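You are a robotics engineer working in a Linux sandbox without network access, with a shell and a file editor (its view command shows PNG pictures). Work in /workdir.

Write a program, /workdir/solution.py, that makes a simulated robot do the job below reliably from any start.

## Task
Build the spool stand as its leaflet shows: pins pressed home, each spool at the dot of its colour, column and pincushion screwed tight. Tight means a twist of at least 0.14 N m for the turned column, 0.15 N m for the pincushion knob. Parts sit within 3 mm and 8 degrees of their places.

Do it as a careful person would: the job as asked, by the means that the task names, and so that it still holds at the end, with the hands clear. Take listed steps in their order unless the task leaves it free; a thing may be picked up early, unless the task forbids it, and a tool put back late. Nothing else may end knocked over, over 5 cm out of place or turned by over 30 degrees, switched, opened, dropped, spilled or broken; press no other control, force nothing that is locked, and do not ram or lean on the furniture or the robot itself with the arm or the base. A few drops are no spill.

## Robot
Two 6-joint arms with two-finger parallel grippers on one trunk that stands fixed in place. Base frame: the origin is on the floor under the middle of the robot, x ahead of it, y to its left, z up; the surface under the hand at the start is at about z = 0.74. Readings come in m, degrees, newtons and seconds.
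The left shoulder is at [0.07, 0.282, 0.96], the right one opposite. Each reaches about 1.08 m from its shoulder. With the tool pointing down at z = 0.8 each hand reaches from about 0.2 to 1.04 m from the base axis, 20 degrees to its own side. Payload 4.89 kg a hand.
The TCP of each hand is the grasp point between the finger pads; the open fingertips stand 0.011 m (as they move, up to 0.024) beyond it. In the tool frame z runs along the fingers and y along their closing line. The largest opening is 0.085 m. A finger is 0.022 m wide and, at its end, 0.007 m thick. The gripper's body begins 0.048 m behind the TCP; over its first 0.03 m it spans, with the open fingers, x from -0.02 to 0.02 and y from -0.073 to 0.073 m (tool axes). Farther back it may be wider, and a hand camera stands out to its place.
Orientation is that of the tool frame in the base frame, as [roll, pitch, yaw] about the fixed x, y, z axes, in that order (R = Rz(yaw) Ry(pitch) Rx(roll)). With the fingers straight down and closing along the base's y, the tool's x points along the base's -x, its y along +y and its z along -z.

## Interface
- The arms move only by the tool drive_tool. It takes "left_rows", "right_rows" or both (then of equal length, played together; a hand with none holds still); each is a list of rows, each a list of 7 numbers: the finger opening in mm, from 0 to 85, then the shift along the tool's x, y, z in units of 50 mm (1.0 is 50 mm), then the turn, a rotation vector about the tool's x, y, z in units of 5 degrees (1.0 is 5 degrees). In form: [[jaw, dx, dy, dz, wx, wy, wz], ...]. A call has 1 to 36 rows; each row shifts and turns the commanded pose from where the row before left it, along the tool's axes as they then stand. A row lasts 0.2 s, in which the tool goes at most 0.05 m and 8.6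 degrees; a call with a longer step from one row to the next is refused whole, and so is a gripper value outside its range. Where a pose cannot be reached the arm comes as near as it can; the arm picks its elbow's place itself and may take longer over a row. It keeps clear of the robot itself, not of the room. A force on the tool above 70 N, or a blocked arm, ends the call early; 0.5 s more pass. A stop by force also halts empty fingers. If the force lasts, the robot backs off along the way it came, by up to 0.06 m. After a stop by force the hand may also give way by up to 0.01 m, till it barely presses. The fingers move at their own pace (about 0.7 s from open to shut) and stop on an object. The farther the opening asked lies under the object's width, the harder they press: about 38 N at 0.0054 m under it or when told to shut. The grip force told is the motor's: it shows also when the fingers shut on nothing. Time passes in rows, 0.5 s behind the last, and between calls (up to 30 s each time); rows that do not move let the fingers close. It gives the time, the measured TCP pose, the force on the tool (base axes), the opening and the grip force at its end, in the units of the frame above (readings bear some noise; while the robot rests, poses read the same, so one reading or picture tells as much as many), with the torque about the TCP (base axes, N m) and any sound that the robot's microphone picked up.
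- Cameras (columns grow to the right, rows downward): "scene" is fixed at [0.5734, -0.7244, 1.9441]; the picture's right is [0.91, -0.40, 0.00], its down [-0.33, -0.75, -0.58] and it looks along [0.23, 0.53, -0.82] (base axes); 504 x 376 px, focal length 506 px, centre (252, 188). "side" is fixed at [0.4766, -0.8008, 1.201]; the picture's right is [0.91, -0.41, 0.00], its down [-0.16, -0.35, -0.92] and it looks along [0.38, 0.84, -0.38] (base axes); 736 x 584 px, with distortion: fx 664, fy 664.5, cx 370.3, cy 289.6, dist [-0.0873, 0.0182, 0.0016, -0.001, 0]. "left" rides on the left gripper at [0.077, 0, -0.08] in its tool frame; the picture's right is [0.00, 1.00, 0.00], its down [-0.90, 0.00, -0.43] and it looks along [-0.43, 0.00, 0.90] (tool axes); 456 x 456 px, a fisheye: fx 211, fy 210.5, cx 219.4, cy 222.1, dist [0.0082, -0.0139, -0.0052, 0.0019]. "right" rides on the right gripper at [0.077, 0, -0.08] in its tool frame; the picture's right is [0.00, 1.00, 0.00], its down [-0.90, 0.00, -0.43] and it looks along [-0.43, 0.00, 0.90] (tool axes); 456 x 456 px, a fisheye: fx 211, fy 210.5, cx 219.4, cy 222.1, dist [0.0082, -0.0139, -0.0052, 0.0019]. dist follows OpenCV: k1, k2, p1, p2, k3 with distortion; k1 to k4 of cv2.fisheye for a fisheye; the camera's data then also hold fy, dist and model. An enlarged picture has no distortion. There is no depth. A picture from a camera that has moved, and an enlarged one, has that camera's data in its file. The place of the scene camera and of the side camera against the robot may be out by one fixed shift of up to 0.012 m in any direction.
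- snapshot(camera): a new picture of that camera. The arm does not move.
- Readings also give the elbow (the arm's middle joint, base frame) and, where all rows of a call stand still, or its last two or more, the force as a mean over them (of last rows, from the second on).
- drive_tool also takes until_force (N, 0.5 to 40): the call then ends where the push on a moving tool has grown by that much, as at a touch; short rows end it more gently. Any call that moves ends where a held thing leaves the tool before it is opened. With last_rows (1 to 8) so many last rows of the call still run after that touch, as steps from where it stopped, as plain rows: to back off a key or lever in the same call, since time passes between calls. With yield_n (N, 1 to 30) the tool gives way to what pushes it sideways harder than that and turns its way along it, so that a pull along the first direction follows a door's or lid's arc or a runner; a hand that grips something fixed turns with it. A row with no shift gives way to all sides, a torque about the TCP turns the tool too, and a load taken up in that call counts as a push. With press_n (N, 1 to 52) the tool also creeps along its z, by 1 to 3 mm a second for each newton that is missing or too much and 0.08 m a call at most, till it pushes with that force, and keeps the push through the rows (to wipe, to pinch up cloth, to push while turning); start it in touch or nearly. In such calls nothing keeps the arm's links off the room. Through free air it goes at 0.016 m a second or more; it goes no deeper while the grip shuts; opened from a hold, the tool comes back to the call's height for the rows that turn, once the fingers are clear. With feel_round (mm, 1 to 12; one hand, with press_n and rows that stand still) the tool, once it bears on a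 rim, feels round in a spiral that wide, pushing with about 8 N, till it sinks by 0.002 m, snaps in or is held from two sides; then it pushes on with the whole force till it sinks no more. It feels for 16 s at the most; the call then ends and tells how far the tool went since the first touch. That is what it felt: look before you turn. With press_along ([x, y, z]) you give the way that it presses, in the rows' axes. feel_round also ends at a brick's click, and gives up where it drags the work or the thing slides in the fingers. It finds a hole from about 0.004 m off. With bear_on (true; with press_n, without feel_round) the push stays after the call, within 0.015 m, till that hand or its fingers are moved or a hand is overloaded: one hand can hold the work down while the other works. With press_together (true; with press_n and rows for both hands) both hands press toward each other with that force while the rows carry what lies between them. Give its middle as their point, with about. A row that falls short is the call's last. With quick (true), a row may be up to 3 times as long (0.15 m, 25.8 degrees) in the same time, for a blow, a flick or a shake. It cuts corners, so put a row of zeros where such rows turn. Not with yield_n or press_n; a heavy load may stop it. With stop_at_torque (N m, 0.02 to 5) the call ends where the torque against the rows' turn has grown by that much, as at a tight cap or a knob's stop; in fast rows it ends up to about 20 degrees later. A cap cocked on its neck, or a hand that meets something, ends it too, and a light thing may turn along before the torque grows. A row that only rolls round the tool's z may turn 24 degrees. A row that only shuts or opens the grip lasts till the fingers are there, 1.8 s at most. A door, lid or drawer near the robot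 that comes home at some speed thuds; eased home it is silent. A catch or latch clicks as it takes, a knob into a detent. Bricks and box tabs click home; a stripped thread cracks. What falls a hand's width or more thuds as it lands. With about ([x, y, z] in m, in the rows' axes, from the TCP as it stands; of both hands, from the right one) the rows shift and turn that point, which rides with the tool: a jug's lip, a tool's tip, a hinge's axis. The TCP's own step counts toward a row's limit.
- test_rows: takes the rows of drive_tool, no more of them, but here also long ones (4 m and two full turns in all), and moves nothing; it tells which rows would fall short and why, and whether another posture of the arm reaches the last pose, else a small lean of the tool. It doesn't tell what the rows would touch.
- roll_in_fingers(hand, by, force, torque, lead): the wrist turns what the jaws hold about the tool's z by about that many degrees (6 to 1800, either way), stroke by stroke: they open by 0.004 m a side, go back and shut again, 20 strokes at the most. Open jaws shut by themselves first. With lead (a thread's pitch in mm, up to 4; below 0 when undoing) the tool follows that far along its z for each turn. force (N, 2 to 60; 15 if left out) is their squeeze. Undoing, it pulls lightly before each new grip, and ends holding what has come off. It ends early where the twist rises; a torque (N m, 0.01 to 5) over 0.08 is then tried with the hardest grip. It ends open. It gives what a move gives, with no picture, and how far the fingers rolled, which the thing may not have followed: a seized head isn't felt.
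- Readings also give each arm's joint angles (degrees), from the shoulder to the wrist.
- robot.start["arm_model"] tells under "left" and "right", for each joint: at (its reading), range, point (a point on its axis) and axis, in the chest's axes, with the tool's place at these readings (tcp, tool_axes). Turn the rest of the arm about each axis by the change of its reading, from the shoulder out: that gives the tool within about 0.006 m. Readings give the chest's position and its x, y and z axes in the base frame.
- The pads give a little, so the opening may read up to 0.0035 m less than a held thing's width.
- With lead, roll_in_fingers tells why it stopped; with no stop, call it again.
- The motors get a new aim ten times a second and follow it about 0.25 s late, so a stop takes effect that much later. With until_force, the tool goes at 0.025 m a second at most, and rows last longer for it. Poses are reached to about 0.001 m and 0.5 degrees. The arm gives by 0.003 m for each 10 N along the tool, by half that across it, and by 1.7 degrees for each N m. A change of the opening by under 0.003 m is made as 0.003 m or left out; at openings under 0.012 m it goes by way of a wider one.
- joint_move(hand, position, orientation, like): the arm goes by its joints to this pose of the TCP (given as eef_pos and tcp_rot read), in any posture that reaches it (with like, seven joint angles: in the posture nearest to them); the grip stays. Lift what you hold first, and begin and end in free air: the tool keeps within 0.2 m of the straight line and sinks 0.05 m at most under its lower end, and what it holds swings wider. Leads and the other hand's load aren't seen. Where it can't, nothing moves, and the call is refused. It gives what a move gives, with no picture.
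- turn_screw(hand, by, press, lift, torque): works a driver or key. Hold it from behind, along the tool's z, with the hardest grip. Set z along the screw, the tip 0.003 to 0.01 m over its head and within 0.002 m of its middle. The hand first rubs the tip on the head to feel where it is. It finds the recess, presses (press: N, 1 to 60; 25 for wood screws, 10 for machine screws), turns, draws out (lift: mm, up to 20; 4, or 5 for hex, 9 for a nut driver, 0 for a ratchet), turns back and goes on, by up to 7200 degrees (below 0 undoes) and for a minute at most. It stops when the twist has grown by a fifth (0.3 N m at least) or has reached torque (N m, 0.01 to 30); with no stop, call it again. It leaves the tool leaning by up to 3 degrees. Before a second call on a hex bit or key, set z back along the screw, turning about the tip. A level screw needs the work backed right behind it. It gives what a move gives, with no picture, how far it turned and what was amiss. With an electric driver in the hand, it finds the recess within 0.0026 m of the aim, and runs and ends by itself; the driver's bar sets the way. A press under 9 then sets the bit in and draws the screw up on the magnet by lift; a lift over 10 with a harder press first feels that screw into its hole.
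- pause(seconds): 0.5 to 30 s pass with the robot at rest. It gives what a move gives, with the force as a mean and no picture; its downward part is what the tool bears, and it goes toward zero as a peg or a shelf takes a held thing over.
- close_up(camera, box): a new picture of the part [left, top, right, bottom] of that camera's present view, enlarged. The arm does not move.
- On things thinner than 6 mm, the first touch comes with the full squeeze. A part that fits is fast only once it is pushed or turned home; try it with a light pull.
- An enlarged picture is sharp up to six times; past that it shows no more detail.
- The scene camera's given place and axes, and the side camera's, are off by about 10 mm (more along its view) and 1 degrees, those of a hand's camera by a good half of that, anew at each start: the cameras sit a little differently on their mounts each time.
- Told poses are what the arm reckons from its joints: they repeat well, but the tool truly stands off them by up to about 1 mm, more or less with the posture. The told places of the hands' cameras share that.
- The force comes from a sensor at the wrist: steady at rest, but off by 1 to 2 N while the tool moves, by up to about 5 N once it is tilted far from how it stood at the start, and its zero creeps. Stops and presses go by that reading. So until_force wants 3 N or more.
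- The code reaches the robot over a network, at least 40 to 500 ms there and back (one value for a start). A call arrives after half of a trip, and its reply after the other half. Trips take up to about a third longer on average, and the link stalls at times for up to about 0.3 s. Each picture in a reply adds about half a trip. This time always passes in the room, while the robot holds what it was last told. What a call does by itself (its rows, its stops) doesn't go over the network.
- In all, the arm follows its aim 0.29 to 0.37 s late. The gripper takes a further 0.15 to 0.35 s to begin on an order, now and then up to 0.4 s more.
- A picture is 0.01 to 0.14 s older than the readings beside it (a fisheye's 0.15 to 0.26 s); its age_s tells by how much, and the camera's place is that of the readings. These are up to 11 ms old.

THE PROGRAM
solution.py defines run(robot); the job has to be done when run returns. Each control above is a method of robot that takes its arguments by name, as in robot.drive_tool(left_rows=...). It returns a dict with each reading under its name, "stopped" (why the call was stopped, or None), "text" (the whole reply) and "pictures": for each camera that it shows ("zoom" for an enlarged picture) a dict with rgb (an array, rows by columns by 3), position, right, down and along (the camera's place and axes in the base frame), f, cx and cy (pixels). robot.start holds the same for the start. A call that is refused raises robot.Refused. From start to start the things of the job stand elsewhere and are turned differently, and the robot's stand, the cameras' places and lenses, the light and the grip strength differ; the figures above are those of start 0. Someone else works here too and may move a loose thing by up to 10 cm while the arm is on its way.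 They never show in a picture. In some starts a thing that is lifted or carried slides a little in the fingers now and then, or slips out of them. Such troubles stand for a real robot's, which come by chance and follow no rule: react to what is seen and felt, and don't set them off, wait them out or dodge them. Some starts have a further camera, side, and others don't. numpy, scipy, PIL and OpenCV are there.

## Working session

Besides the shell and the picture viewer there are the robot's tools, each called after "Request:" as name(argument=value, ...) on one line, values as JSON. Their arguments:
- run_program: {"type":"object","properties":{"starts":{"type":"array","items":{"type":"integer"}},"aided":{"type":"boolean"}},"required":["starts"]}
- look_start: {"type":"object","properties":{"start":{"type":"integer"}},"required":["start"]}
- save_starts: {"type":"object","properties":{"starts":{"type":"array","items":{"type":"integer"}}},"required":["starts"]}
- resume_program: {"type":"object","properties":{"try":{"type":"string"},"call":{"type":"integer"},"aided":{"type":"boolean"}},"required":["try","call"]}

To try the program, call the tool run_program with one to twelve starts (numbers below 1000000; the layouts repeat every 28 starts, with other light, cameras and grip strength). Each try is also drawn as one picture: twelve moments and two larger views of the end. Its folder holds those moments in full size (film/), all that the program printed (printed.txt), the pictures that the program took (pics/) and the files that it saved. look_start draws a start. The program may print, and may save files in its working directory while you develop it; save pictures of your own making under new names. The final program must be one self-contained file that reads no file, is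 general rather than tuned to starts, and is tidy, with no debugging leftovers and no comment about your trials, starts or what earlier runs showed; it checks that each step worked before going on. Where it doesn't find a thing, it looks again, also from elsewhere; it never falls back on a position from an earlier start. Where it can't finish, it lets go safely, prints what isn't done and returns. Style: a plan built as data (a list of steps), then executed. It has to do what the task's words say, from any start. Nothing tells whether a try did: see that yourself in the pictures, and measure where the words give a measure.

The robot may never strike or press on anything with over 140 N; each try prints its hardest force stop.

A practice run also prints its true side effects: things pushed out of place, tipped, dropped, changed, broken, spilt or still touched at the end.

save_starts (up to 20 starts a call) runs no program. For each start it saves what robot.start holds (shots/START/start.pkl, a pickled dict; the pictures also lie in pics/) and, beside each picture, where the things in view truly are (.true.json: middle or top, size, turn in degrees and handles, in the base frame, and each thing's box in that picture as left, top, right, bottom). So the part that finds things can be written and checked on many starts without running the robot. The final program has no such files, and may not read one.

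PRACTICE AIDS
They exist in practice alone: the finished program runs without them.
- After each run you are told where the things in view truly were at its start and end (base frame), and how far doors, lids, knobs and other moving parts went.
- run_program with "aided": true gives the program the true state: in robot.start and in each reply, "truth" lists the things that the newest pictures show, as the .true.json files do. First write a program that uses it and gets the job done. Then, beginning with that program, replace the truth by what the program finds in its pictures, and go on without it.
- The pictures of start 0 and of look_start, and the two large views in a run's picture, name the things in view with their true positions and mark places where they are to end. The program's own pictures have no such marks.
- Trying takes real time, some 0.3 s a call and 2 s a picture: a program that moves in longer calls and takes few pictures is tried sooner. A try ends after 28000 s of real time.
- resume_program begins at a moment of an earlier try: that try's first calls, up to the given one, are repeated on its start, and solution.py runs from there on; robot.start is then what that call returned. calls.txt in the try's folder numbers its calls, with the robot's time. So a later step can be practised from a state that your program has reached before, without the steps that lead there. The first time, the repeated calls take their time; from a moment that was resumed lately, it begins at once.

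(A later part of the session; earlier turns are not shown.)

```bash
cd /workdir && cat src/p3_hand.py src/p4_bench.py
```

```text
# ---------------------------------------------------------------- room to move

def box_corners(boxes):
    picks = np.array(list(itertools.product((0, 1), repeat=3)))
    return boxes[:, picks, np.arange(3)].reshape(-1, 3)


def clearance(tool, boxes, cloud, floor=TABLE, links=()):
    """The least distance of boxes in the tool frame, and of the arm's links, from a cloud and a floor."""
    least = carry(tool, box_corners(boxes))[:, 2].min() - floor
    local = carry(inverse(tool), cloud)
    local = local[((local > boxes.min((0, 1)) - 30 * MM) & (local < boxes.max((0, 1)) + 30 * MM)).all(axis=1)]
    if len(local):
        outside = np.maximum(np.maximum(boxes[:, :1] - local, local - boxes[:, 1:]), 0)
        least = min(least, math.sqrt((outside ** 2).sum(axis=-1).min()))
    for start, end, radius in links:
        lowest = min(start[2], end[2]) - radius - 10 * MM
        least = min(least, lowest - TABLE)
        near = cloud[cloud[:, 2] > lowest - 30 * MM] - start
        if len(near):
            link = end - start
            nearest = np.clip(near @ link / (link @ link), 0, 1)[:, None] * link
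            least = min(least, np.linalg.norm(near - nearest, axis=1).min() - radius - 10 * MM)
    return least


def sweep(side, first, last, step):
    """The postures on the way from one to another, at most a step and 8 degrees apart."""
    count = 1
    while True:
        postures = np.linspace(first, last, count + 1)
        tools = [arm_at(side, joints)[0] for joints in postures]
        longest = max(max(distance(a, b) / step, np.linalg.norm(rotation_between(a, b)) / (8 * DEG))
                      for a, b in zip(tools, tools[1:]))
        if longest <= 1 and np.abs(last - first).max() <= count * 12 * DEG:
            return list(postures[1:])
        count = max(count + 1, math.ceil(count * longest))


def headroom(side, joints, lowest, boxes, cloud, floor):
    """The least rise of a posture, from the lowest up, at which the arm stands clear of everything."""
    rises, rooms = lowest + np.arange(22) * 15 * MM, []
    for rise in rises:
        tool, links = arm_at(side, lifted(joints, rise))
        rooms.append(clearance(tool, boxes, cloud, floor, links))
        if rooms[-1] > 18 * MM:
            return rise
    if max(rooms) < 4 * MM:
        raise Trouble("no free way for the arm")
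    return rises[np.argmax(np.array(rooms) > max(rooms) - 3 * MM)]


def route(side, start, goal, boxes, cloud, floor, loaded):
    """Poses that lead up from the start, across above everything and down to the goal; a load goes slow and low."""
    first, last = posture(side, start), joints_for(side, goal, spare=0)
    if last is None:
        raise Trouble("a pose is out of reach")
    stations = [first] + sweep(side, first, last, 25 * MM if loaded else 40 * MM)
    levels = np.array([arm_at(side, joints)[0][2, 3] for joints in stations])
    floor, lowest = (TABLE, levels.min() - levels) if loaded else (floor, 0 * levels)
    lowest[[0, -1]] = 0
    needs = levels + [headroom(side, joints, low, boxes, cloud, floor) for joints, low in zip(stations, lowest)]
    apart = np.abs(np.subtract.outer(*[np.arange(len(needs))] * 2))
    heights = (needs - 40 * MM * np.maximum(apart - 1, 0)).max(axis=1)
    rises = np.minimum(np.maximum.accumulate(heights), np.maximum.accumulate(heights[::-1])[::-1]) - levels

    def climb(joints, rise):
        return [lifted(joints, height) for height in np.linspace(0, rise, math.ceil(rise / (40 * MM)) + 1)]

    postures = (climb(first, rises[0]) + [lifted(joints, rise) for joints, rise in zip(stations, rises)]
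                + climb(last, rises[-1])[::-1])
    return [arm_at(side, joints)[0] for a, b in zip(postures, postures[1:]) for joints in sweep(side, a, b, 48 * MM)]


# ---------------------------------------------------------------- the hands

GIVE = 0.42 * MM


class Hand:
    """One arm with its gripper and camera.

    pose is the tool's measured pose and aim the commanded one, from which the rows count.
    """

    def __init__(self, robot, name, side):
        self.robot, self.name, self.side = robot, name, side
        self.height_error, self.lens_error, self.table_colour = 0.0, np.eye(4), None
        self.force_zero, self.torque_zero = np.zeros(3), np.zeros(3)
        self.read(robot.start)
        self.aim, self.arrivals, self.opening = self.pose, 0, WIDEST
        self.fisheye = robot.start["pictures"][name]
        self.mount = inverse(self.pose) @ camera_pose(self.fisheye)
        self.load, self.grasp, self.parked = None, None, False

    def read(self, reply):
        axes = Rotation.from_euler("xyz", reply[f"{self.name}_tcp_rot"], degrees=True).as_matrix()
        self.pose = raised(frame(axes, reply[f"{self.name}_eef_pos"]), self.height_error)
        self.force = reply.get(f"{self.name}_mean force", reply[f"{self.name}_ft_force"]) - self.force_zero
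        self.torque = reply[f"{self.name}_ft_torque"] - self.torque_zero
        self.gap = reply[f"{self.name}_finger_gap"]
        self.roll = self.side * reply[f"{self.name}_joint angles"][6] * DEG
        self.heard = str(reply.get("heard") or "")

    def drive(self, poses, rest=2, free=True, **options):
        """Plays one row for each pose and rests; returns why the robot stopped, or None."""
        poses = [self.aim] + list(poses)
        poses += poses[-1:] * rest
        rows = [[round(float(value), 6) for value in (self.opening / MM, *((inverse(a) @ b)[:3, 3] / (50 * MM)),
                                                      *(rotation_between(a, b) / (5 * DEG)))]
                for a, b in zip(poses, poses[1:])]
        for first in range(0, len(rows), 36):
            try:
                reply = self.robot.drive_tool(**{f"{self.name}_rows": rows[first:first + 36]}, **options)
            except self.robot.Refused as refusal:
                raise Trouble(f"the robot refused a move: {refusal}") from refusal
            self.read(reply)
            self.aim = self.pose if reply["stopped"] else poses[min(first + 36, len(rows))]
            self.mind_load(reply["stopped"] or "")
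            if reply["stopped"]:
                self.arrivals = 0
                return reply["stopped"]
        if free:
            self.arrivals = 1 if distance(self.aim, self.pose) > 2 * MM else min(self.arrivals + 1, 5)
            self.aim = blend(self.aim, self.pose, 1 / self.arrivals)
        return None

    def mind_load(self, stopped):
        if self.load and self.opening == 0 and ("left the tool" in stopped or self.gap < 0.5 * self.grasp.width):
            lost, self.load = self.load, None
            lost.lose()
            raise Trouble(f"the {lost.name} slipped out of the fingers")

    def line(self, goal, step=30 * MM, **options):
        angle = np.linalg.norm(rotation_between(self.aim, goal))
        count = max(1, math.ceil(max(distance(self.aim, goal) / step, angle / (8 * DEG))))
        return self.drive([blend(self.aim, goal, (k + 1) / count) for k in range(count)], **options)

    def go(self, goal, **options):
        """A straight move that nothing may stop."""
        stopped = self.line(goal, **options)
        if stopped:
            raise Trouble(f"the {self.name} hand was stopped: {stopped}")

    def travel(self, goal, cloud, floor):
        boxes = gripper_boxes(max(self.gap, self.opening))
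        if self.load:
            points = carry(self.load.seat, self.load.shape.cloud)
            boxes = np.concatenate([boxes, [[points.min(axis=0), points.max(axis=0)]]])
        stopped = self.drive(route(self.side, self.aim, goal, boxes, cloud, floor, bool(self.load)))
        if stopped or distance(self.pose, goal) > 8 * MM:
            raise Trouble(f"the {self.name} hand did not arrive: {stopped}")

    def set_opening(self, opening):
        self.opening = min(opening, WIDEST)
        self.drive([], rest=1, free=False)

    def tare(self):
        """Takes what the wrist feels in free air as its zero."""
        self.drive([], rest=3, free=False)
        self.force_zero, self.torque_zero = self.force_zero + self.force, self.torque_zero + self.torque
        self.force, self.torque = np.zeros(3), np.zeros(3)

    def press(self, force, poses=(), rest=8, **options):
        """Pushes straight down with this force while the rows play; returns why it stopped, or None."""
        stopped = self.drive(poses, rest, free=False, press_n=float(max(1.0, force + self.force_zero[2])),
                             press_along=[float(value) for value in -self.aim[2, :3]], **options)
        self.aim, self.arrivals = self.pose, 0
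        return stopped

    def stir(self, radius):
        """Circles under a light push, so that what the hand holds can find its hole."""
        middle = self.aim
        self.press(4, [shift(*radius * spoke) @ middle for spoke in circle(12)] + [middle], rest=1)

    def ease(self):
        """Takes the push off what the hand presses on."""
        for _ in range(3):
            if self.force[2] < 2.0:
                break
            self.drive([raised(self.aim, min(self.force[2], 25) * GIVE)], free=False)
            self.aim, self.arrivals = self.pose, 0

    def picture(self, low, high):
        """An enlarged picture of the rays between two corners, given as slopes in the camera's axes."""
        (left, top), (right, bottom), (u, v) = low, high, (np.array(low) + high) / 2
        window = np.array([[left, v], [u, top], [right, v], [u, bottom]])
        pixels = (unit(window) * np.arctan(np.linalg.norm(window, axis=1, keepdims=True)) * self.fisheye["f"]
                  + [self.fisheye["cx"], self.fisheye["cy"]])
        box = np.clip(pixels[np.arange(4), [0, 1, 0, 1]], 0, len(self.fisheye["rgb"]))
        try:
            return self.robot.close_up(camera=self.name, box=[round(value) for value in box])["pictures"]["zoom"]
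        except self.robot.Refused as refusal:
            raise Trouble(f"the robot refused a picture: {refusal}") from refusal

    def look(self, middle, radius):
        """A view of a ball round a point."""
        local = carry(inverse(self.pose @ self.mount @ self.lens_error), middle)
        half = radius * np.linalg.norm(local) / local[2] ** 2
        return View(self.picture(local[:2] / local[2] - half, local[:2] / local[2] + half), self)

    def panorama(self):
        """A wide view of all that lies before the fingers."""
        centres = [np.array(centre) for centre in itertools.product((-0.54, 0.0, 0.54), (-0.52, 0.0))]
        return View(stitched([self.picture(centre - 0.33, centre + 0.33) for centre in centres]), self)

    def camera_at(self, eye, axes):
        """The tool's pose with these axes that puts the camera at the eye."""
        return frame(axes[:3, :3], np.array(eye) - axes[:3, :3] @ self.mount[:3, 3])


# ---------------------------------------------------------------- knowing where things are

THINGS = {
    "leaflet": LEAFLET, "base": BASE, "rack": RACK, "column": COLUMN, "deck": DECK,
    **{f"pin {number}": PIN for number in range(1, 6)},
    **{f"{colour} spool": shape for colour, shape in SPOOLS.items()},
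    "knob": KNOB, "bobbin 1": BOBBIN, "bobbin 2": BOBBIN, "thimble": THIMBLE}
LANDMARKS = ("leaflet", "base", "rack", "column")
# The flat tops on which a part that has slipped may come to lie.
LEDGES = {BASE: 24 * MM, DECK: 7.8 * MM, RACK: 26 * MM}

# Where the left camera stands for a survey, and the tool's tilt; the right one stands opposite.
VIEWPOINTS = [((0.38, 0.26, 1.22), -25 * DEG), ((0.64, 0.26, 1.16), 0.0), ((0.78, 0.20, 1.16), -6 * DEG),
              ((0.44, 0.26, 1.16), 0.0)]
PARKING = np.array([0.42, 0.40, 1.10])


def grid(xs, ys, zs):
    return np.array(list(itertools.product(xs, ys, zs)))


class Bench:
    """The hands and the things, and the looking that keeps their places true."""

    def __init__(self, robot):
        self.hands = [Hand(robot, "left", 1), Hand(robot, "right", -1)]
        self.things = {name: Thing(name, shape) for name, shape in THINGS.items()}
        for pin, slot in zip((thing for thing in self.things.values() if thing.shape is PIN), RACK_SLOTS):
            pin.host, pin.seat = self.things["rack"], slot
        self.things["column"].upset = True
        self.detours = itertools.cycle(25 * MM * circle(7)[[3, 0, 4, 1, 5, 2, 6]])
        self.sides = [-0.44, 0.44]

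    def others(self, *things):
        return [other for other in self.things.values() if other.pose is not None and other not in things]

    def with_riders(self, thing):
        return [thing] + [other for other in self.things.values() if other.rides_on(thing)]

    def seat_of(self, step):
        return step.seat if step.host is None else self.things[step.host].pose @ step.seat

    def cloud(self, *things):
        """Points on everything but these things and the hands' loads, and on the walls that may stand beside them."""
        known = self.others(*things, *(hand.load for hand in self.hands))
        sides = min(self.sides) - 0.22, max(self.sides) + 0.22
        walls = grid(np.arange(0.2, 1.3, 0.05), sides, np.arange(TABLE, 1.5, 0.05))
        return np.concatenate([walls] + [carry(other.pose, other.shape.cloud) for other in known])

    def floor(self):
        """The height above which an empty hand travels, clear of any part that is not where it is thought to be."""
        return TABLE + (COLUMN.height + 10 * MM if self.things["column"].pose is None else 65 * MM)

    def park(self, hand):
        if not hand.parked:
            hand.travel(shift(*PARKING * [1, hand.side, 1]) @ hand_axes(math.pi, 0), self.cloud(), self.floor())
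            hand.parked = True

    def fly(self, hand, goal):
        """Brings a hand to a pose above the things, with the other hand out of its way."""
        self.park(next(other for other in self.hands if other is not hand))
        hand.parked = False
        hand.travel(goal, self.cloud(), self.floor())

    def fit(self, view, thing, spread, reach, guess=np.eye(4), pivot=None):
        """Corrects a thing's pose by a view, beginning with a guessed motion; returns whether it then fits."""
        pose, pivot = guess @ thing.pose, shift(*thing.middle) if pivot is None else pivot
        motion, share = refine(view, bodies_of(thing.shape.solids, pose), bulk_of(self.others(thing)), pivot, spread,
                               max(4.0, reach / view.pixel_size(thing.middle)))
        if share > FITS:
            thing.put(motion @ pose, thing.host)
        return share > FITS

    def follow(self, view, thing, swing=10.5):
        """Finds a thing that may be pushed a little and turned by so many degrees; returns whether it is there."""
        ticks, angles = np.arange(-14, 15) * 0.75 * MM, np.arange(-swing, swing + 1, 1.5) * DEG
        offsets, pivot = grid(ticks, ticks, [0.0]), shift(*thing.middle)
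        guess = likeliest(view, bodies_of(thing.shape.solids, thing.pose), bulk_of(self.others(thing)),
                          swung(np.eye(4), pivot, angles), offsets,
                          log_chances(np.minimum(np.abs(angles), 10 * DEG), offsets, 5 * DEG, 5 * MM))
        found = self.fit(view, thing, thing.shape.freedom(thing.pose) * [0.3, 0.3, 0.5, 0, 0, 0.3], 1.5 * MM, guess)
        if thing.host:
            thing.centre_host()
        return found

    def findings(self, views, thing, fallen):
        """Where a thing seems to be, as (score, pose): in the rack, on the table or on something that it fell on."""
        others, rack = self.others(*self.with_riders(thing)), self.things["rack"]
        for view, slot in itertools.product(views, self.free_slots(thing)):
            yield settle(view, view.covered([other for other in others if other is not rack]), thing, rack.pose @ slot,
                         4 * MM, others)
        cell = 0.1 if thing.shape.extent < 0.05 else 0.15
        spots = grid(np.arange(0.45, 1.26, cell), np.arange(-0.65, 0.66, cell), [TABLE])
        yield from search(views, thing, others, spots, 0.55 * cell)
        for ledge in [other for other in others if fallen and other.shape in LEDGES]:
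            top = carry(ledge.pose, UP * LEDGES[ledge.shape])
            hiding = [other for other in others if other is not ledge and (
                other.pose[2, 3] + other.shape.height > top[2] or not ledge.rides_on(other))]
            for score, pose in search(views, thing, hiding, [top], ledge.shape.radius):
                under = np.append(carry(pose, thing.shape.middle)[:2], top[2] - 2 * MM)
                if ledge.shape.solids[0].holds(carry(inverse(ledge.pose), under)):
                    yield score, pose

    def recognise(self, views, thing, anew):
        """A loose thing in wide views, as (score, pose): near its last place, or else wherever it is."""
        others = self.others(*self.with_riders(thing))
        if thing.pose is not None and not anew:
            if any(part.fast for part in self.with_riders(thing)) and any(self.follow(view, thing) for view in views):
                return 1.0, thing.pose
            score, pose = best_of(settle(view, view.covered(others), thing, thing.pose, 15 * MM, others)
                                  for view in views)
            if score > LIKELY:
                return 1.0, pose
        if anew or thing.shape in (LEAFLET, BASE, RACK):
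            return best_of(self.findings(views, thing, fallen=False))
        return self.track_down(views, thing)

    def track_down(self, views, thing):
        """Looks from close by at the likeliest places of a part that has gone."""
        spots, tried = [] if thing.pose is None else [(SURE, thing.middle)], []
        thing.lose()
        spots += [(score, carry(pose, thing.shape.middle)) for score, pose in self.findings(views, thing, fallen=True)]
        for score, spot in sorted(spots, key=lambda entry: 0.4 * math.dist(entry[1][:2], thing.lost_at[:2]) - entry[0]):
            if score > BLIND and len(tried) < 3 and all(math.dist(spot, other) > 25 * MM for other in tried):
                tried.append(spot)
                score, pose = best_of(self.findings(self.close_views(spot, thing.shape.extent), thing, fallen=True))
                if score > LIKELY:
                    return 1.0, pose
        return 0.0, None

    def vantages(self, hand, target):
        """The poses, clear of everything, from which a hand's camera faces a point, each with its wrist's roll."""
        cloud = self.cloud()
        for lean, side, azimuth in itertools.product((0, 20, 40), (-25, 0, 25), range(0, 360, 20)):
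            axes = turn(x=side * DEG, y=-lean * DEG) @ hand_axes(azimuth * DEG, 0)
            sight = (axes @ hand.mount)[:3, 2]
            tool = hand.camera_at(target - 0.27 * sight, axes)
            joints = joints_for(hand.side, tool, spare=15 * MM)
            if joints is not None and sight[2] < -0.7 and clearance(
                    tool, gripper_boxes(WIDEST), cloud, TABLE + 50 * MM, arm_at(hand.side, joints)[1]) > 40 * MM:
                yield joints[5], tool

    def close_views(self, spot, extent):
        """A view of a spot from where the least of it is hidden, or none if no hand gets there."""
        points, bodies, options = spot + extent * np.vstack([circle(8), circle(8) / 2]), bulk_of(self.others()), []
        for hand in [hand for hand in self.hands if not hand.load]:
            for roll, tool in self.vantages(hand, spot):
                camera = tool @ hand.mount
                options.append((unhidden(camera[:3, 3], points, bodies).mean() - abs(camera[2, 2] + 0.88)
                                - 0.05 * abs(roll), hand, tool))
        if not options:
            return []
        _, hand, tool = best_of(options)
        self.fly(hand, tool)
        return [hand.look(spot, extent + 30 * MM)]

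    def free_slots(self, thing):
        """The places in the rack that are open to a thing."""
        rack = self.things["rack"]
        if thing.shape is not PIN or rack.pose is None:
            return []
        pins = [other for other in self.others(thing) if other.shape is PIN]
        return [slot for slot in RACK_SLOTS if all(distance(rack.pose @ slot, pin.pose) > 20 * MM for pin in pins)]

    def survey(self, names=THINGS, anew=False):
        """Finds the things on the table, from further viewpoints while any is in doubt, and never twice alike."""
        scores = {self.things[name]: 0.0 for name in names if self.things[name].host is None}
        detour = next(self.detours)
        for eye, tilt in VIEWPOINTS:
            views = []
            for hand in self.hands:
                self.fly(hand, hand.camera_at((eye + detour) * [1, hand.side, 1], hand_axes(math.pi, tilt)))
                if not hand.load and hand.opening < WIDEST:
                    hand.set_opening(WIDEST)
                views.append(hand.panorama())
                if hand.table_colour is None:
                    top = grid(np.arange(0.58, 1, 0.015), np.arange(-0.4, 0.4, 0.025), [TABLE])
                    hand.table_colour = views[-1].median(top)
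            for thing in [thing for thing, score in scores.items() if score < SURE]:
                score, pose = self.recognise(views, thing, anew)
                if score > max(LIKELY, scores[thing]):
                    scores[thing] = score
                    swapped = thing.shape is RACK and thing.pose is not None and pose[:, 0] @ thing.pose[:, 0] < 0
                    thing.put(pose @ turn(z=math.pi * swapped))
                    self.sides.append(pose[1, 3])
            if min(scores.values()) >= SURE:
                break

    def calibration_poses(self, hand, count=6):
        """Poses from which a hand's camera faces the base in ways as different as the arm allows."""
        options = list(self.vantages(hand, self.things["base"].middle))
        if len(options) < count:
            raise Trouble(f"the {hand.name} camera cannot get round the base")
        chosen = [min(options, key=lambda option: option[0])]
        while len(chosen) < count:
            chosen.append(max(options, key=lambda option: min(
                np.linalg.norm(rotation_between(option[1], tool)) for _, tool in chosen)))
        return [tool for _, tool in sorted(chosen, key=lambda option: option[0])]

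    def calibrate(self, hand):
        """Finds how a hand's camera sits on its mount, from views of the base's dots."""
        base, sightings = self.things["base"], []
        dots = np.array([solid.place[:3, 3] + UP * solid.z[-1] for solid in BASE.solids[2:]])
        for tool in self.calibration_poses(hand):
            self.fly(hand, tool)
            view = hand.look(base.middle, 0.125)
            seen = base_in(view, base)
            if seen is not None:
                sightings.append((view, seen))
        if len(sightings) < 4:
            raise Trouble(f"the {hand.name} camera did not see the base well")
        spread = np.array([6 * MM, 6 * MM, 12 * MM] + [0.6 * DEG] * 3 + [1 * MM, 30 * MM, 30 * MM, 20 * DEG])

        def unpack(values):
            error = values * spread
            return (shift(*error[:3]) @ turn(*error[3:6]), error[6],
                    shift(*base.pose[:2, 3] + error[7:9], TABLE) @ turn(z=heading(sightings[0][1][:, 0]) + error[9]))

        def misses(values):
            lens, height, pose = unpack(values)
            return np.concatenate([values] + [
                (view.project(carry(pose, dots), raised(view.told, height) @ lens)
                 - view.project(carry(seen, dots))).ravel() for view, seen in sightings])

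        lens, height, pose = unpack(least_squares(misses, np.zeros(len(spread)), loss="soft_l1", f_scale=1.5).x)
        hand.pose, hand.aim = (raised(tool, height - hand.height_error) for tool in (hand.pose, hand.aim))
        hand.lens_error, hand.height_error = lens, height
        base.put(pose)
```

```bash
cd /workdir && sed -n 1,330p src/p5_job.py
```

```text
# ---------------------------------------------------------------- the plan

@dataclass
class Step:
    """A part is to be joined to a host at a seat.

    The two first meet lead_in above the seat, and below entry the part has found its way.
    A thread is turned up to twist (N m): the column's the harder, so that it stays put under the knob.
    """
    part: str
    joint: str
    host: str = None
    seat: np.ndarray = None
    lead_in: float = 0.0
    entry: float = 0.0
    twist: float = 0.0


PLAN = [
    Step("base", "slide"),
    Step("column", "screw", "base", around(0, 0, 24), 13 * MM, 9.5 * MM, twist=0.3),
    *[Step(f"pin {number}", "press", "base", around(53.9, degrees, 10), 14 * MM, 9 * MM)
      for number, degrees in enumerate(DOT_DEGREES.values(), 1)],
    *[Step(f"{colour} spool", "rest", "base", around(53.9, degrees, 24), 56 * MM, 12 * MM)
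      for colour, degrees in DOT_DEGREES.items()],
    Step("deck", "rest", "base", around(0, 0, 140), 35.5 * MM, 12 * MM),
    Step("knob", "screw", "deck", around(0, 0, 25.8), 10 * MM, 8.3 * MM, twist=0.25),
    Step("bobbin 1", "rest", "deck", around(43, 120, 7.8), 15 * MM, 7 * MM),
    Step("bobbin 2", "rest", "deck", around(43, 240, 7.8), 15 * MM, 7 * MM),
    Step("thimble", "rest", "deck", around(43, 0, 7.8), 16 * MM, 7 * MM)]


# ---------------------------------------------------------------- choosing grasps

# Where a standing part is held (mm): its width there, the height, and how much lower the fingers may reach.
GRIPS = {BASE: (7.9, 33, 5.5), COLUMN: (31.6, 112, 13.2), PIN: (5.9, 54, 14), DECK: (30, 19, 6.5),
         KNOB: (47.7, 12, 5.5), BOBBIN: (20.6, 6.5, 4.7), THIMBLE: (18.2, 10, 7),
         **{shape: (31.9, 44, 14) for shape in SPOOLS.values()}}
# Where else than at its middle a lying part may be held.
FURTHER_HOLDS = {PIN: (59,), COLUMN: (45, 91, 131)}
TWO_ENDED = (PIN, BOBBIN, *SPOOLS.values())
# The most that the tool may tilt (degrees) for each kind of joint.
STEEPEST = {"slide": 30, "screw": 0, "press": 45, "rest": 30, "stand": 60}
HOVER = 70 * MM
# From how high a squat or overturned part may be let go when a fingertip meets the table first.
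SHORT_FALL = 8.5 * MM


@dataclass
class Grasp:
    """A way to hold a thing.

    tool is the tool's pose in the thing's frame, and slant its angle (degrees) to the thing's axis;
    pinch is the point between the pads in the tool's frame.
    """
    tool: np.ndarray
    slant: float
    pinch: np.ndarray
    width: float
    opening: float

    def release_for(self, shape):
        return max(self.opening, opening_for(shape))

    def is_firm_on(self, shape):
        """Whether the thing lies well within the pads, and is held not far from its middle."""
        return abs(self.pinch[0]) < 8 * MM and math.dist(carry(self.tool, self.pinch), shape.middle) < 45 * MM


@dataclass
class Move:
    """A hand takes a thing that rests in a pose, and brings it to a step's seat."""
    hand: Hand
    thing: Thing
    pose: np.ndarray
    grasp: Grasp
    step: Step


def opening_for(shape):
    return max(GRIPS[shape][0] + 14, 24) * MM


def tilt_for(slant, pose):
    """The tool's tilt in the room (degrees) when it holds a thing at a slant to the thing's axis."""
    return slant - math.copysign(tipped(pose), slant)


def spins_for(slant, pose):
    """Groups of like turns (degrees) about a thing's axis from which the tool can come at it."""
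    if abs(pose[2, 2]) > 0.985:
        return [range(0, 360, 15)]
    return [[(0 if slant > 0 else 180) + roll] for roll in range(-36, 37, 12)]


def holds(shape, pose):
    """Where a thing in this pose can be held: (width, height on its axis, reach below that, opening)."""
    if tipped(pose) <= 25:
        yield *np.array(GRIPS[shape]) * MM, opening_for(shape)
        return
    body, clear = shape.solids[0], carry(pose, shape.middle)[2] - carry(pose, shape.cloud)[:, 2].min()
    for height in [shape.middle[2], *np.array(FURTHER_HOLDS.get(shape, ())) * MM]:
        width = 2 * np.interp(height + np.linspace(-1, 1, 23) * PAD_HALF_WIDTH, body.z, body.r).max()
        yield width, height, min(clear, height, 16 * MM) - 1.2 * MM, max(width + 11 * MM, 17 * MM)


def side_grasps(shape, pose):
    """The ways to hold a thing that rests in this pose, each with the spins that the thing itself allows."""
    slants = [slant for slant in range(-180, 181, 15) if abs(tilt_for(slant, pose)) <= 60]
    for (width, height, depth, opening), slant in itertools.product(holds(shape, pose), slants):
        axes = hand_axes(0, slant * DEG)
        for spins in spins_for(slant, pose):
            x, y, z = (pose @ turn(z=spins[0] * DEG) @ axes)[2, :3]
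            across, below = -7.5 * MM * x, depth - (opening / 2 + 7 * MM) * abs(y)
            pinch = np.array([across, 0, fingertip(width) - (PAD_HALF_WIDTH * abs(x) + across * x - below) / z])
            tool = shift(z=height) @ axes @ shift(*-pinch)
            if below > min(3 * MM, 0.9 * depth):
                yield Grasp(tool, slant, pinch, width, opening), [spin for spin in spins if clearance(
                    turn(z=spin * DEG) @ tool, gripper_boxes(opening), shape.cloud, -1.0) > 2.5 * MM]


def end_grasps(shape, pose):
    """The ways to hold a lying thing by its two ends, which need no room at its sides."""
    if abs(pose[2, 2]) < 0.2 and shape.height + 11 * MM < WIDEST:
        for quarter, across in itertools.product((-90, 90), (0, -7.5, 7.5, -9.5, 9.5)):
            pinch = np.array([across * MM, 0, fingertip(shape.height) - min(shape.radius, 12 * MM) + 1.0 * MM])
            tool = shift(z=shape.height / 2) @ hand_axes(0, 90 * DEG) @ turn(z=quarter * DEG) @ shift(*-pinch)
            yield Grasp(tool, 90, pinch, shape.height, shape.height + 11 * MM), range(-45, 46, 15)


def readings_for_grasp(thing):
    """A thing's pose, with its x axis downward if it lies, and then also end for end if its ends are alike."""
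    pose, shape = thing.pose, thing.shape
    if abs(pose[2, 2]) > 0.985:
        return [pose]
    pose = pose @ turn(z=heading(-pose[2]))
    return [pose] + [pose @ shift(z=shape.height) @ turn(x=math.pi)] * (shape in TWO_ENDED)


def awkwardness(hand, tool, boxes, cloud, floor, rise, margin):
    """How ill a pose and the way straight up from it suit a hand; infinite without the margin of room."""
    lowest = carry(tool, box_corners(boxes))[:, 2].reshape(-1, 8).min(axis=1) - floor
    postures = [joints_for(hand.side, raised(tool, height)) for height in (0, rise / 5, rise / 2, rise)]
    if lowest.min() < 1 * MM or lowest[8:].min() < 8 * MM or any(joints is None for joints in postures):
        return math.inf
    room = 14 * MM
    for joints in postures:
        pose, links = arm_at(hand.side, joints)
        room = min(room, clearance(pose, boxes, cloud, 0.0, links))
        if room < margin:
            return math.inf
    stretch = max(0.0, 35 * DEG - (postures[-1][2] - postures[-1][1])) / (15 * DEG)
    tilt = math.acos(min(1.0, -tool[2, 2])) + 2 * abs(tool[2, 1]) * (floor < TABLE + 2 * MM)
    return (14 * MM - room) / (2.5 * MM) + abs(postures[0][5]) / (120 * DEG) + stretch + tilt / (20 * DEG)


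def plan_move(bench, thing, steps, daring=False):
    """The best way to take a thing and bring it to the first of the steps that can be reached, or None.

    A daring move may pass close by other things, and make do with a grasp that is less firm.
    """
    shape, cloud = thing.shape, bench.cloud(*bench.with_riders(thing))
    margin = 0.7 * MM if daring else 4 * MM

    def costs(hand, pose, grasp, opening, spins, rise, fall=0.0):
        floor = carry(pose, shape.cloud)[:, 2].min()
        above, boxes = cloud[cloud[:, 2] > floor + 1 * MM], gripper_boxes(opening)
        tools = {spin: raised(pose, fall) @ turn(z=spin * DEG) @ grasp.tool for spin in spins}
        found = {spin: awkwardness(hand, tool, boxes, above, floor, rise, margin) for spin, tool in tools.items()}
        return {spin: cost for spin, cost in found.items() if cost < math.inf}

    if isinstance(thing.host, Hand):
        takes = [(thing.host, thing.pose, replace(thing.host.grasp, tool=inverse(thing.seat)), {0: 0.0})]
    else:
        takes = [(hand, pose, grasp, costs(hand, pose, grasp, grasp.opening, spins, HOVER))
                 for pose in readings_for_grasp(thing) for hand in bench.hands
                 for grasp, spins in [*side_grasps(shape, pose), *end_grasps(shape, pose)]
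                 if daring or grasp.is_firm_on(shape)]
    for step in steps:
        target, moves = bench.seat_of(step), []
        keyed = shape.keyed and step.joint != "stand"
        fall = SHORT_FALL * (step.host is None and (shape is BOBBIN or tipped(thing.pose) > 135))
        for hand, pose, grasp, taking in takes:
            if taking and abs(tilt_for(grasp.slant, target)) <= STEEPEST[step.joint]:
                spins = taking if keyed else itertools.chain(*spins_for(grasp.slant, target))
                setting = costs(hand, target, grasp, grasp.release_for(shape), spins, step.lead_in + HOVER, fall)
                for last, cost in setting.items():
                    first = last if keyed else min(taking, key=taking.get)
                    moves.append((taking[first] + cost + hand.parked, Move(
                        hand, thing, pose, replace(grasp, tool=turn(z=first * DEG) @ grasp.tool),
                        replace(step, seat=step.seat @ turn(z=(last - first) * DEG)))))
        if moves:
            return min(moves, key=lambda entry: entry[0])[1]
    return None


def from_segment(points, start, end):
    """How far points lie from a straight way, as seen from above."""
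    offsets, way = points[:, :2] - start[:2], (end - start)[:2]
    return np.linalg.norm(offsets - np.clip(offsets @ way / (way @ way + 1e-9), 0, 1)[:, None] * way, axis=1)


def beyond_reach(point):
    """How far a point lies outside the part of the table where both hands work at ease."""
    return max(0.0, *(np.linalg.norm((point - shoulder(side))[:2]) - 0.8 for side in (1, -1)))


def resting_places(bench, thing, lane=None):
    """Steps that set a thing down near the robot: in the rack, standing, or else lying with its top end forward."""
    taken = cKDTree(bench.cloud(thing)[:, :2])
    steps = [Step(thing.name, "stand", "rack", slot, 20 * MM, 10 * MM) for slot in bench.free_slots(thing)]
    for rest in thing.shape.rests[:1 + (tipped(thing.pose) > 25)]:
        options = []
        for spot in grid(np.arange(0.61, 0.86, 0.03), np.arange(-0.39, 0.4, 0.03), [TABLE]):
            forward = heading(shoulder(math.copysign(1, spot[1])) - spot)
            pose = shift(*spot) @ turn(z=forward) @ rest[0]
            points = carry(pose, thing.shape.cloud[::7])
            room = min(taken.query(points[:, :2])[0].min(), 70 * MM)
            if lane:
                room = min(room, from_segment(points, *lane).min() - BASE.radius)
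            way = np.linalg.norm((spot - thing.middle)[:2])
            if room > 22 * MM and way > 30 * MM and points[:, 0].min() > 0.55:
                options.append((0.04 * way + 0.4 * beyond_reach(spot) - room, pose))
        chosen = []
        for _, pose in sorted(options, key=lambda option: option[0]):
            if len(chosen) < 10 and all(distance(pose, other) > 50 * MM for other in chosen):
                chosen.append(pose)
        steps += [Step(thing.name, "stand", None, pose) for pose in chosen]
    return steps


def room_for(bench, thing):
    """A move that sets aside the nearest of the parts that crowd a thing, or None."""
    tree = cKDTree(carry(thing.pose, thing.shape.cloud))
    gaps = {other: tree.query(carry(other.pose, other.shape.cloud))[0].min() for other in bench.others(thing)
            if other.host is None and other.shape in GRIPS and other.shape is not BASE}
    moves = (plan_move(bench, other, resting_places(bench, other, (thing.middle, thing.middle)))
             for other in sorted(gaps, key=gaps.get) if gaps[other] < 70 * MM)
    return next(filter(None, moves), None)


def base_place(bench):
    """Where the base is to stand for both hands to work on it, and the things that are in its way there."""
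    base = bench.things["base"]
    start = base.pose[:3, 3]
    clouds = {other: carry(other.pose, other.shape.cloud) for other in bench.others(*bench.with_riders(base))}
    options = [(25 * beyond_reach(start) - 0.6, start, [])]
    for spot in grid(np.arange(0.64, 0.82, 0.01), np.arange(-0.15, 0.16, 0.01), [TABLE]):
        blockers = [other for other, points in clouds.items() if from_segment(points, start, spot).min()
                    < min(BASE.radius + 14 * MM, from_segment(points, start, start).min() - 1 * MM)]
        if all(other.shape in GRIPS and other.host is None for other in blockers):
            cost = 25 * beyond_reach(spot) + 0.6 * len(blockers) + np.linalg.norm(spot - start)
            options.append((cost, spot, blockers))
    return min(options, key=lambda option: option[0])[1:]


# ---------------------------------------------------------------- doing it

ATTEMPTS = 7
# A fit that fails in its sums counts as a failed attempt, too.
SETBACKS = (Trouble, ValueError, IndexError, cv2.error)
FAST_JOINTS = ("press", "screw")
# Where the pads slip short of a step's twist, a thread is tight once it has taken this one (N m) again and again.
TIGHT = 0.17
# How far a fit may move a part that is in the fingers or on its seat, along and about each axis.
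IN_FINGERS = np.array([0.4 * MM, 0.5 * MM, 0.15 * MM, 0.3 * DEG, 0.3 * DEG, 1.5 * DEG])
ON_SEAT = np.array([0.7 * MM, 0.7 * MM, 1 * MM, 0.7 * DEG, 0.7 * DEG, 3 * DEG])


def level(pose, height):
    return shift(*pose[:2, 3], height) @ turn(z=heading(pose[:, 0]))


class Builder:
    """Carries out the steps of the plan."""

    def __init__(self, robot):
        self.bench, self.calibrated = Bench(robot), set()

    def prepare(self):
        """Leaves the hands empty and clear, the cameras calibrated and the things found."""
        bench = self.bench
        for hand in bench.hands:
            if not hand.load and hand.opening == 0:
                hand.set_opening(hand.gap + 20 * MM)
                hand.go(raised(hand.aim, HOVER), step=15 * MM)
        waiting = [hand for hand in bench.hands if hand not in self.calibrated]
        if waiting:
            bench.survey(LANDMARKS, anew=True)
            self.found("base")
        for hand in waiting:
            bench.calibrate(hand)
            self.calibrated.add(hand)
        bench.survey(anew=bool(waiting))
        self.empty_hands()

    def empty_hands(self):
        for hand in self.bench.hands:
            if hand.load:
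                self.relocate(hand.load, resting_places(self.bench, hand.load))

    def found(self, name):
        thing = self.bench.things[name]
        if thing.pose is None:
            raise Trouble(f"the {name} is nowhere to be seen")
        return thing

    def perform(self, step):
        """Does one step. A part that got lost and was seen nowhere else is felt for on its seat."""
        bench, thing = self.bench, self.bench.things[step.part]
        if step.joint == "slide":
            return self.slide(self.found(step.part))
        host = self.found(step.host)
        if (thing.pose is None and thing.upset
                or self.found(step.part).loose and distance(thing.pose, bench.seat_of(step)) < 5 * MM):
            thing.put(bench.seat_of(step), host)
        for _ in range(6):
            move = self.relocate(thing, [step] + (resting_places(bench, thing) if thing.loose else []))
            if move.step.joint == step.joint:
                if step.joint == "screw" and host.shape is DECK:
                    self.check_heading(move.hand, host)
                return self.check(move.hand, step)
        raise Trouble(f"no grasp brings the {thing.name} to its place")

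    def slide(self, base):
        """Draws the base over the table, by its stud, to where both hands reach it."""
        bench = self.bench
        spot, blockers = base_place(bench)
```

```bash
cd /workdir && sed -n 330,600p src/p5_job.py; cat build.sh; cat t_pinsc.py; cat tmp/exp_neck.py
```

```text
        spot, blockers = base_place(bench)
        lane = base.pose[:3, 3], spot
        if np.array_equal(*lane):
            return
        for thing in blockers:
            if self.relocate(thing, resting_places(bench, thing, lane)).thing is not thing:
                raise Trouble(f"the {thing.name} is still in the way")
        move = plan_move(bench, base, [Step("base", "slide", None, frame(base.pose[:3, :3], spot))])
        if move is None:
            raise Trouble("no grasp draws the base nearer")
        hand = move.hand
        self.take(move)
        try:
            hand.go(shift(*(spot - base.pose[:3, 3])[:2]) @ hand.aim, step=8 * MM)
        finally:
            if hand.load:
                self.release(hand, level(base.pose, TABLE), None)
        self.sight(hand, base)
        if np.linalg.norm(base.pose[:3, 3] - spot) > 10 * MM:
            raise Trouble("the base did not come along")

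    def relocate(self, thing, steps):
        """Brings a thing to the first of the steps that can be reached, or else makes room for it; returns the move."""
        move = (plan_move(self.bench, thing, steps) or thing.loose and room_for(self.bench, thing)
                or plan_move(self.bench, thing, steps, daring=True))
        if not move:
            raise Trouble(f"the {thing.name} cannot be taken and set down")
        hand, step = move.hand, move.step
        begun = step.joint in FAST_JOINTS and not thing.loose
        if not hand.load:
            self.take(move)
        if not begun:
            self.enter(move)
        try:
            if step.joint == "screw":
                self.screw(move)
            elif begun:
                self.press(hand)
        finally:
            if hand.load:
                height = max(0.0, self.left_to_go(move)) if step.joint == "screw" else 0.0
                self.release(hand, raised(self.bench.seat_of(step), height), self.bench.things.get(step.host))
        return move

    def sight(self, hand, thing):
        """Measures a loose thing that lies under a hand."""
        view, before = hand.look(thing.middle, 1.15 * thing.shape.extent + 15 * MM), thing.pose
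        score, pose = settle(view, view.covered([]), thing, before, 14 * MM, self.bench.others(thing))
        if score < (LIKELY if thing.upset else BLIND):
            thing.lose()
            raise Trouble(f"the {thing.name} is not where it was")
        thing.put(pose)
        if distance(pose, before) > 15 * MM or np.linalg.norm(rotation_between(before, pose)) > 20 * DEG:
            raise Trouble(f"the {thing.name} lies otherwise than it seemed to")

    def sight_load(self, hand):
        """Measures how a thing sits in the fingers: as it did before, or slid down and swung between the pads."""
        thing, closing = hand.load, hand.pose[:3, 1]
        across = unit(np.cross(closing, UP))
        pivot = frame(np.column_stack([across, closing, np.cross(across, closing)]), carry(hand.pose, hand.grasp.pinch))
        view = hand.look(thing.middle, 1.1 * thing.shape.extent + 10 * MM)
        angles = np.arange(-24, 25) * 0.5 * DEG
        offsets = grid(np.arange(-8, 9) * 0.5, np.arange(-2, 3) * 0.6, np.arange(-20, 9) * 0.5) * MM
        odds = np.maximum(log_chances(angles, offsets, 0.8 * DEG, np.array([1, 1, 0.5]) * MM),
                          log_chances(angles, offsets, 6 * DEG, np.array([1.5, 1, 5]) * MM) - 4)
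        swings = [pivot @ turn(y=angle) @ inverse(pivot) for angle in angles]
        motion = likeliest(view, bodies_of(thing.shape.solids, thing.pose), bulk_of(self.bench.others(thing)),
                           swings, offsets @ pivot[:3, :3].T, odds)
        thing.put(motion @ thing.pose, hand)
        self.bench.fit(view, thing, IN_FINGERS, 1 * MM, pivot=pivot)

    def sight_host(self, hand, host):
        """Measures what carries a part or is to take it, which may have been pushed a little."""
        if not self.bench.follow(hand.look(host.middle, 1.15 * host.shape.extent + 10 * MM), host):
            raise Trouble(f"the {host.name} is not where it was")

    def take(self, move):
        hand, thing, grasp = move.hand, move.thing, move.grasp
        thing.put(move.pose, thing.host)
        hand.opening = grasp.opening
        self.bench.fly(hand, raised(thing.pose @ grasp.tool, HOVER))
        if thing.host:
            self.sight_host(hand, thing.host)
        else:
            self.sight(hand, thing)
        goal = thing.pose @ grasp.tool
        if distance(raised(goal, HOVER), hand.aim) > 1.5 * MM:
            hand.go(raised(goal, HOVER - 10 * MM))
        hand.tare()
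        if hand.line(goal, step=5 * MM, until_force=5) and distance(hand.pose, goal) > 2.5 * MM:
            hand.go(raised(hand.aim, 30 * MM))
            raise Trouble(f"the fingers touched something beside the {thing.name}")
        hand.set_opening(0.0)
        if not max(grasp.width - 4.5 * MM, 0.6 * grasp.width) < hand.gap < grasp.width + 3.5 * MM:
            hand.set_opening(grasp.opening)
            thing.lose()
            raise Trouble(f"the fingers missed the {thing.name}")
        hand.load, hand.grasp = thing, grasp
        thing.put(thing.pose, hand)
        thing.seat = shift(y=-carry(thing.seat @ grasp.tool, grasp.pinch)[1]) @ thing.seat

    def tool_for(self, move, height):
        """The tool's pose that holds the thing this high above its seat."""
        return raised(self.bench.seat_of(move.step) @ inverse(move.thing.seat), height)

    def left_to_go(self, move):
        return move.thing.pose[2, 3] - self.bench.seat_of(move.step)[2, 3]

    def enter(self, move):
        """Carries the thing over its seat and puts it in; where it stays on a rim, all is measured anew."""
        hand, thing, step = move.hand, move.thing, move.step
        hand.go(raised(hand.aim, 30 * MM), step=15 * MM)
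        self.bench.fly(hand, self.tool_for(move, step.lead_in + 35 * MM))
        for next_hover in (55 * MM, 25 * MM, 45 * MM, 35 * MM):
            self.sight_load(hand)
            if step.host:
                self.sight_host(hand, self.bench.things[step.host])
            if self.lower(move) and (step.joint != "press" or self.press(hand)):
                return
            early = self.left_to_go(move) - step.lead_in
            if self.caught(hand):
                return
            if 0.7 * MM < early < 10 * MM:
                sight = thing.pose[:3, 3] - (hand.pose @ hand.mount)[:3, 3]
                thing.put(shift(*sight * early / -sight[2]) @ thing.pose, hand)
            hand.go(raised(hand.aim, step.lead_in + next_hover - self.left_to_go(move)), step=8 * MM)
        raise Trouble(f"the {thing.name} does not go in")

    def lower(self, move):
        """Lowers the thing as far as it goes under a light push; returns whether it has found its way."""
        hand, step = move.hand, move.step
        hand.go(self.tool_for(move, step.lead_in + 20 * MM), step=15 * MM)
        hand.tare()
        hand.line(self.tool_for(move, -6 * MM), step=3 * MM, until_force=4)
        if self.left_to_go(move) > step.lead_in + 10 * MM:
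            return False
        if step.host is None or self.left_to_go(move) < 2 * MM:
            return True
        for radius in (0, 1, 2, 3):
            if radius:
                hand.stir(radius * MM)
            hand.press(7, rest=min(6 + math.ceil(self.left_to_go(move) / (3 * MM)), 30))
            if self.left_to_go(move) < step.entry:
                return True
        return False

    @staticmethod
    def caught(hand):
        """Tries with a light pull whether the thing is fast in its host after all."""
        hand.ease()
        down = hand.aim
        hand.go(raised(down, 5 * MM), rest=5, free=False)
        if hand.force[2] > -1.3:
            return False
        hand.go(down, free=False)
        return True

    @staticmethod
    def press(hand):
        """Pushes the thing down; returns whether it was heard to go home."""
        for force in (16, 21):
            hand.press(force)
            if "snap" in hand.heard or "click" in hand.heard:
                return True
        return False

    def screw(self, move):
        """Turns the thing clockwise, stroke by stroke and bearing down, and at last in small steps till it is tight."""
        hand = move.hand
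        snug, turned, twists = False, 0.0, [0.0, 0.0]
        hand.press(10)
        while max(twists) < move.step.twist and sum(twist >= TIGHT for twist in twists) < 14:
            if turned > 12 * 2 * math.pi:
                raise Trouble(f"the {move.thing.name} does not get tight")
            if hand.roll < -115 * DEG:
                self.regrip(move)
            angles = np.arange(1, 3) * DEG if snug else np.arange(8 * DEG, hand.roll + 160 * DEG, 8 * DEG)
            poses = swung(hand.aim, self.bench.seat_of(move.step), [0, 0, *-angles])
            turned += max(angles[-1], 20 * DEG)
            if snug:
                hand.press(8, poses, rest=4)
                twists.append(hand.torque[2])
                snug = max(twists[-2:]) > 0.06 or max(twists) >= TIGHT
            else:
                snug = bool(hand.press(10, poses, rest=0, stop_at_torque=0.08))
                twists = [0.0, 0.07]

    def regrip(self, move):
        """Lets go of a thing on its thread, rolls the wrist back and takes hold again at the right height."""
        hand, thing, tool = move.hand, move.thing, move.grasp.tool
        hand.ease()
        height = max(0.0, self.left_to_go(move))
        hand.set_opening(move.grasp.opening)
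        self.sight_host(hand, self.bench.things[move.step.host])
        pose = shift(*self.bench.seat_of(move.step)[:3, 3] + height * UP)
        pose = pose @ turn(z=heading(hand.pose[:, 0]) - heading(tool[:, 0]))
        back = 160 * DEG - hand.roll
        hand.drive([pose @ turn(z=angle) @ tool for angle in np.linspace(0, back, math.ceil(back / (22 * DEG)) + 1)])
        hand.tare()
        hand.set_opening(0.0)
        thing.put(pose @ turn(z=back), hand)

    def release(self, hand, pose, host):
        thing = hand.load
        hand.ease()
        thing.put(pose, host)
        hand.load = None
        hand.set_opening(hand.grasp.release_for(thing.shape))
        hand.go(raised(hand.aim, HOVER), step=15 * MM)

    def check(self, hand, step):
        """Looks, if need be twice, whether the part sits on its seat."""
        bench = self.bench
        thing, host = bench.things[step.part], bench.things[step.host]
        for rise in (0, 30 * MM):
            if rise:
                hand.go(raised(hand.aim, rise))
            self.sight_host(hand, host)
            seat = bench.seat_of(step)
            thing.put(seat, host)
            seen = bench.fit(hand.look(thing.middle, 1.1 * thing.shape.extent + 10 * MM), thing, ON_SEAT, 4 * MM)
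            turned = abs(wrapped(heading(thing.pose[:, 0]) - heading(seat[:, 0]))) * thing.shape.keyed
            if seen and distance(thing.pose, seat) < 3 * MM and turned < 3 * DEG:
                thing.put(level(thing.pose, seat[2, 3]) if thing.shape.keyed else seat, host)
                thing.fast = step.joint in FAST_JOINTS
                return
        if not seen:
            thing.lose()
        raise Trouble(f"the {thing.name} is not on its seat")

    def check_heading(self, hand, deck):
        """Looks whether the deck's thimble post still stands over the red dot."""
        view = hand.look(deck.middle, BASE.radius + 10 * MM)
        self.bench.follow(view, deck.host)
        self.bench.follow(view, deck, swing=180)
        if abs(heading(deck.seat[:, 0])) > 8 * DEG:
            raise Trouble("the deck has turned on the column")

    def attempt(self, step, fresh):
        for _ in range(ATTEMPTS):
            try:
                if not fresh:
                    self.prepare()
                self.perform(step)
                return True
            except SETBACKS as trouble:
                print(f"{step.part}: {trouble}")
                fresh = False
        return False

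    def withdraw(self):
        for action in [self.empty_hands] + [lambda hand=hand: self.bench.park(hand) for hand in self.bench.hands]:
            try:
                action()
            except SETBACKS as trouble:
                print(trouble)


def run(robot):
    builder = Builder(robot)
    for number, step in enumerate(PLAN):
        if not builder.attempt(step, fresh=number > 0):
            print("Not done:", ", ".join(rest.part for rest in PLAN[number:]))
            break
    else:
        print("The spool stand is built.")
    builder.withdraw()
#!/bin/bash
# build.sh [final] | build.sh resume RUN CALL [last step] | build.sh drop N
cd /workdir
cat src/p1_geometry.py src/p2_vision.py src/p3_hand.py src/p4_bench.py src/p5_job.py > solution.py
[ "$1" = final ] || cat src/devlog.py >> solution.py
[ "$1" = resume ] && echo "_RESUME = ($3, '$(base64 -w0 runs/$2/s$(printf %04d $3).pkl)', ${4:-99})" >> solution.py
[ "$1" = drop ] && echo "_INJECT = $2" >> solution.py
python -m py_compile solution.py && wc -l solution.py
from shot import *
def parts(v,shape,pose):
    out=[]
    for colour,pts in v.painted(shape,pose).items():
        pts=pts[v.within(pts)]
        px=v.smooth[tuple(v.project(pts).astype(int).T[::-1])]/v.hand.table_colour; r=np.median(px,axis=0); t=r.sum()
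        a,b=r@np.cos(np.array([0,120,240])*DEG)/t,r@np.sin(np.array([0,120,240])*DEG)/t
        out.append(f'{colour} hue {math.degrees(math.atan2(b,a)):.0f} sat {math.hypot(a,b):.2f} light {math.log(t/3):.2f} like {S.likeness(px,colour).mean():.2f}')
    return out
if __name__=='__main__':
  ims=[]
  for call in(112,132,168):
    b,h,v=shot('022_start609',call); pin=b.bench.things['pin 1']; pin.upset=True
    sc,P=S.best_of(b.bench.findings([v],pin,True))
    print(call,round(sc,2),S.carry(P,S.PIN.middle),S.heading(P[:,2])/DEG,parts(v,S.PIN,P),v.pixel_size(P[:3,3]),S.PIN.grain)
    for g in(.4,.6,.85,1.3): print('   grain',g,round(S.match(v,v.covered([]),S.PIN,[P],0.0,g*MM)[0],2),round(S.match(v,v.covered([]),S.PIN,[P],3*MM,g*MM)[0],2),end='')
    print()
    im=v.rgb.astype(np.uint8)[:,:,::-1].copy(); im=cv2.resize(im,None,fx=2,fy=2)
    p,_=v.outline(S.bodies_of(S.PIN.solids,P))
    for q in v.project(p): im[int(q[1]*2+1),int(q[0]*2+1)]=(255,255,0)
    ims.append(im[380:520,150:750])
  cv2.imwrite('tmp/m.jpg',np.vstack(ims))

_plan = plan_move
def plan_move(bench, thing, steps, daring=False):
    if thing.shape is COLUMN and not _state.get('neck'):
        _state['neck'] = True
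        global side_grasps
        old = side_grasps
        def side_grasps(shape, pose):
            for g, spins in old(shape, pose):
                if not g.is_firm_on(shape) and spins and abs(wrapped(spins[0] * DEG * 2)) > 70 * DEG: yield g, spins
        m = _plan(bench, thing, steps, True); side_grasps = old
        L('NECK', m and (m.grasp.slant, m.grasp.width, m.step.joint, tipped(m.step.seat)))
        return m
    m = _plan(bench, thing, steps, daring)
    if daring: L('DARING', thing.name, m and (m.grasp.slant, m.grasp.width, m.grasp.pinch * 1000))
    return m
def run(robot):
    st = _pickle.loads(__import__('base64').b64decode(_RESUME[1])); _state['call'] = _RESUME[0]
    b = _state['builder'] = _restore(_Robot(robot), st); bench = b.bench; T = bench.things
    try:
        pin, rack = T['pin 1'], T['rack']
        side = -math.copysign(1, rack.pose[0, 0])
        def lying(gap, flip): return level(rack.pose @ shift(side * (25 + gap) * MM, 0, 0), TABLE) @ turn(z=flip * math.pi / 2) @ PIN.rests[1][0]
        m = plan_move(bench, pin, [PLAN[2]]); h = m.hand; b.take(m); h.go(raised(h.aim, 80 * MM))
        spot = carry(rack.pose, [side * 0.085, 0, 0.003])
        goal = shift(*spot) @ turn(*(rack.pose[:3, 0] * 15 * DEG)) @ shift(*-pin.pose[:3, 3]) @ h.aim
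        h.go(raised(goal, 0.08)); h.go(goal, step=10 * MM); h.load = None; pin.lose(); h.set_opening(0.06); h.go(raised(h.aim, 0.1))
        b.prepare()
        for _ in range(3):
            m = b.relocate(pin, [Step('pin 1', 'stand', None, lying(0.3, f)) for f in (1, -1)] + resting_places(bench, pin)[-5:])
            if distance(pin.pose, lying(0.3, 1)) < 2 * MM or distance(pin.pose, lying(0.3, -1)) < 2 * MM: break
        pin.lose()
        b.attempt(PLAN[2], fresh=False)
    except Exception: L(_tb.format_exc())
    try:
        c = T['column']
        b.relocate(c, resting_places(bench, c)); b.sight(bench.hands[0], c)
    except Exception: L(_tb.format_exc())
```

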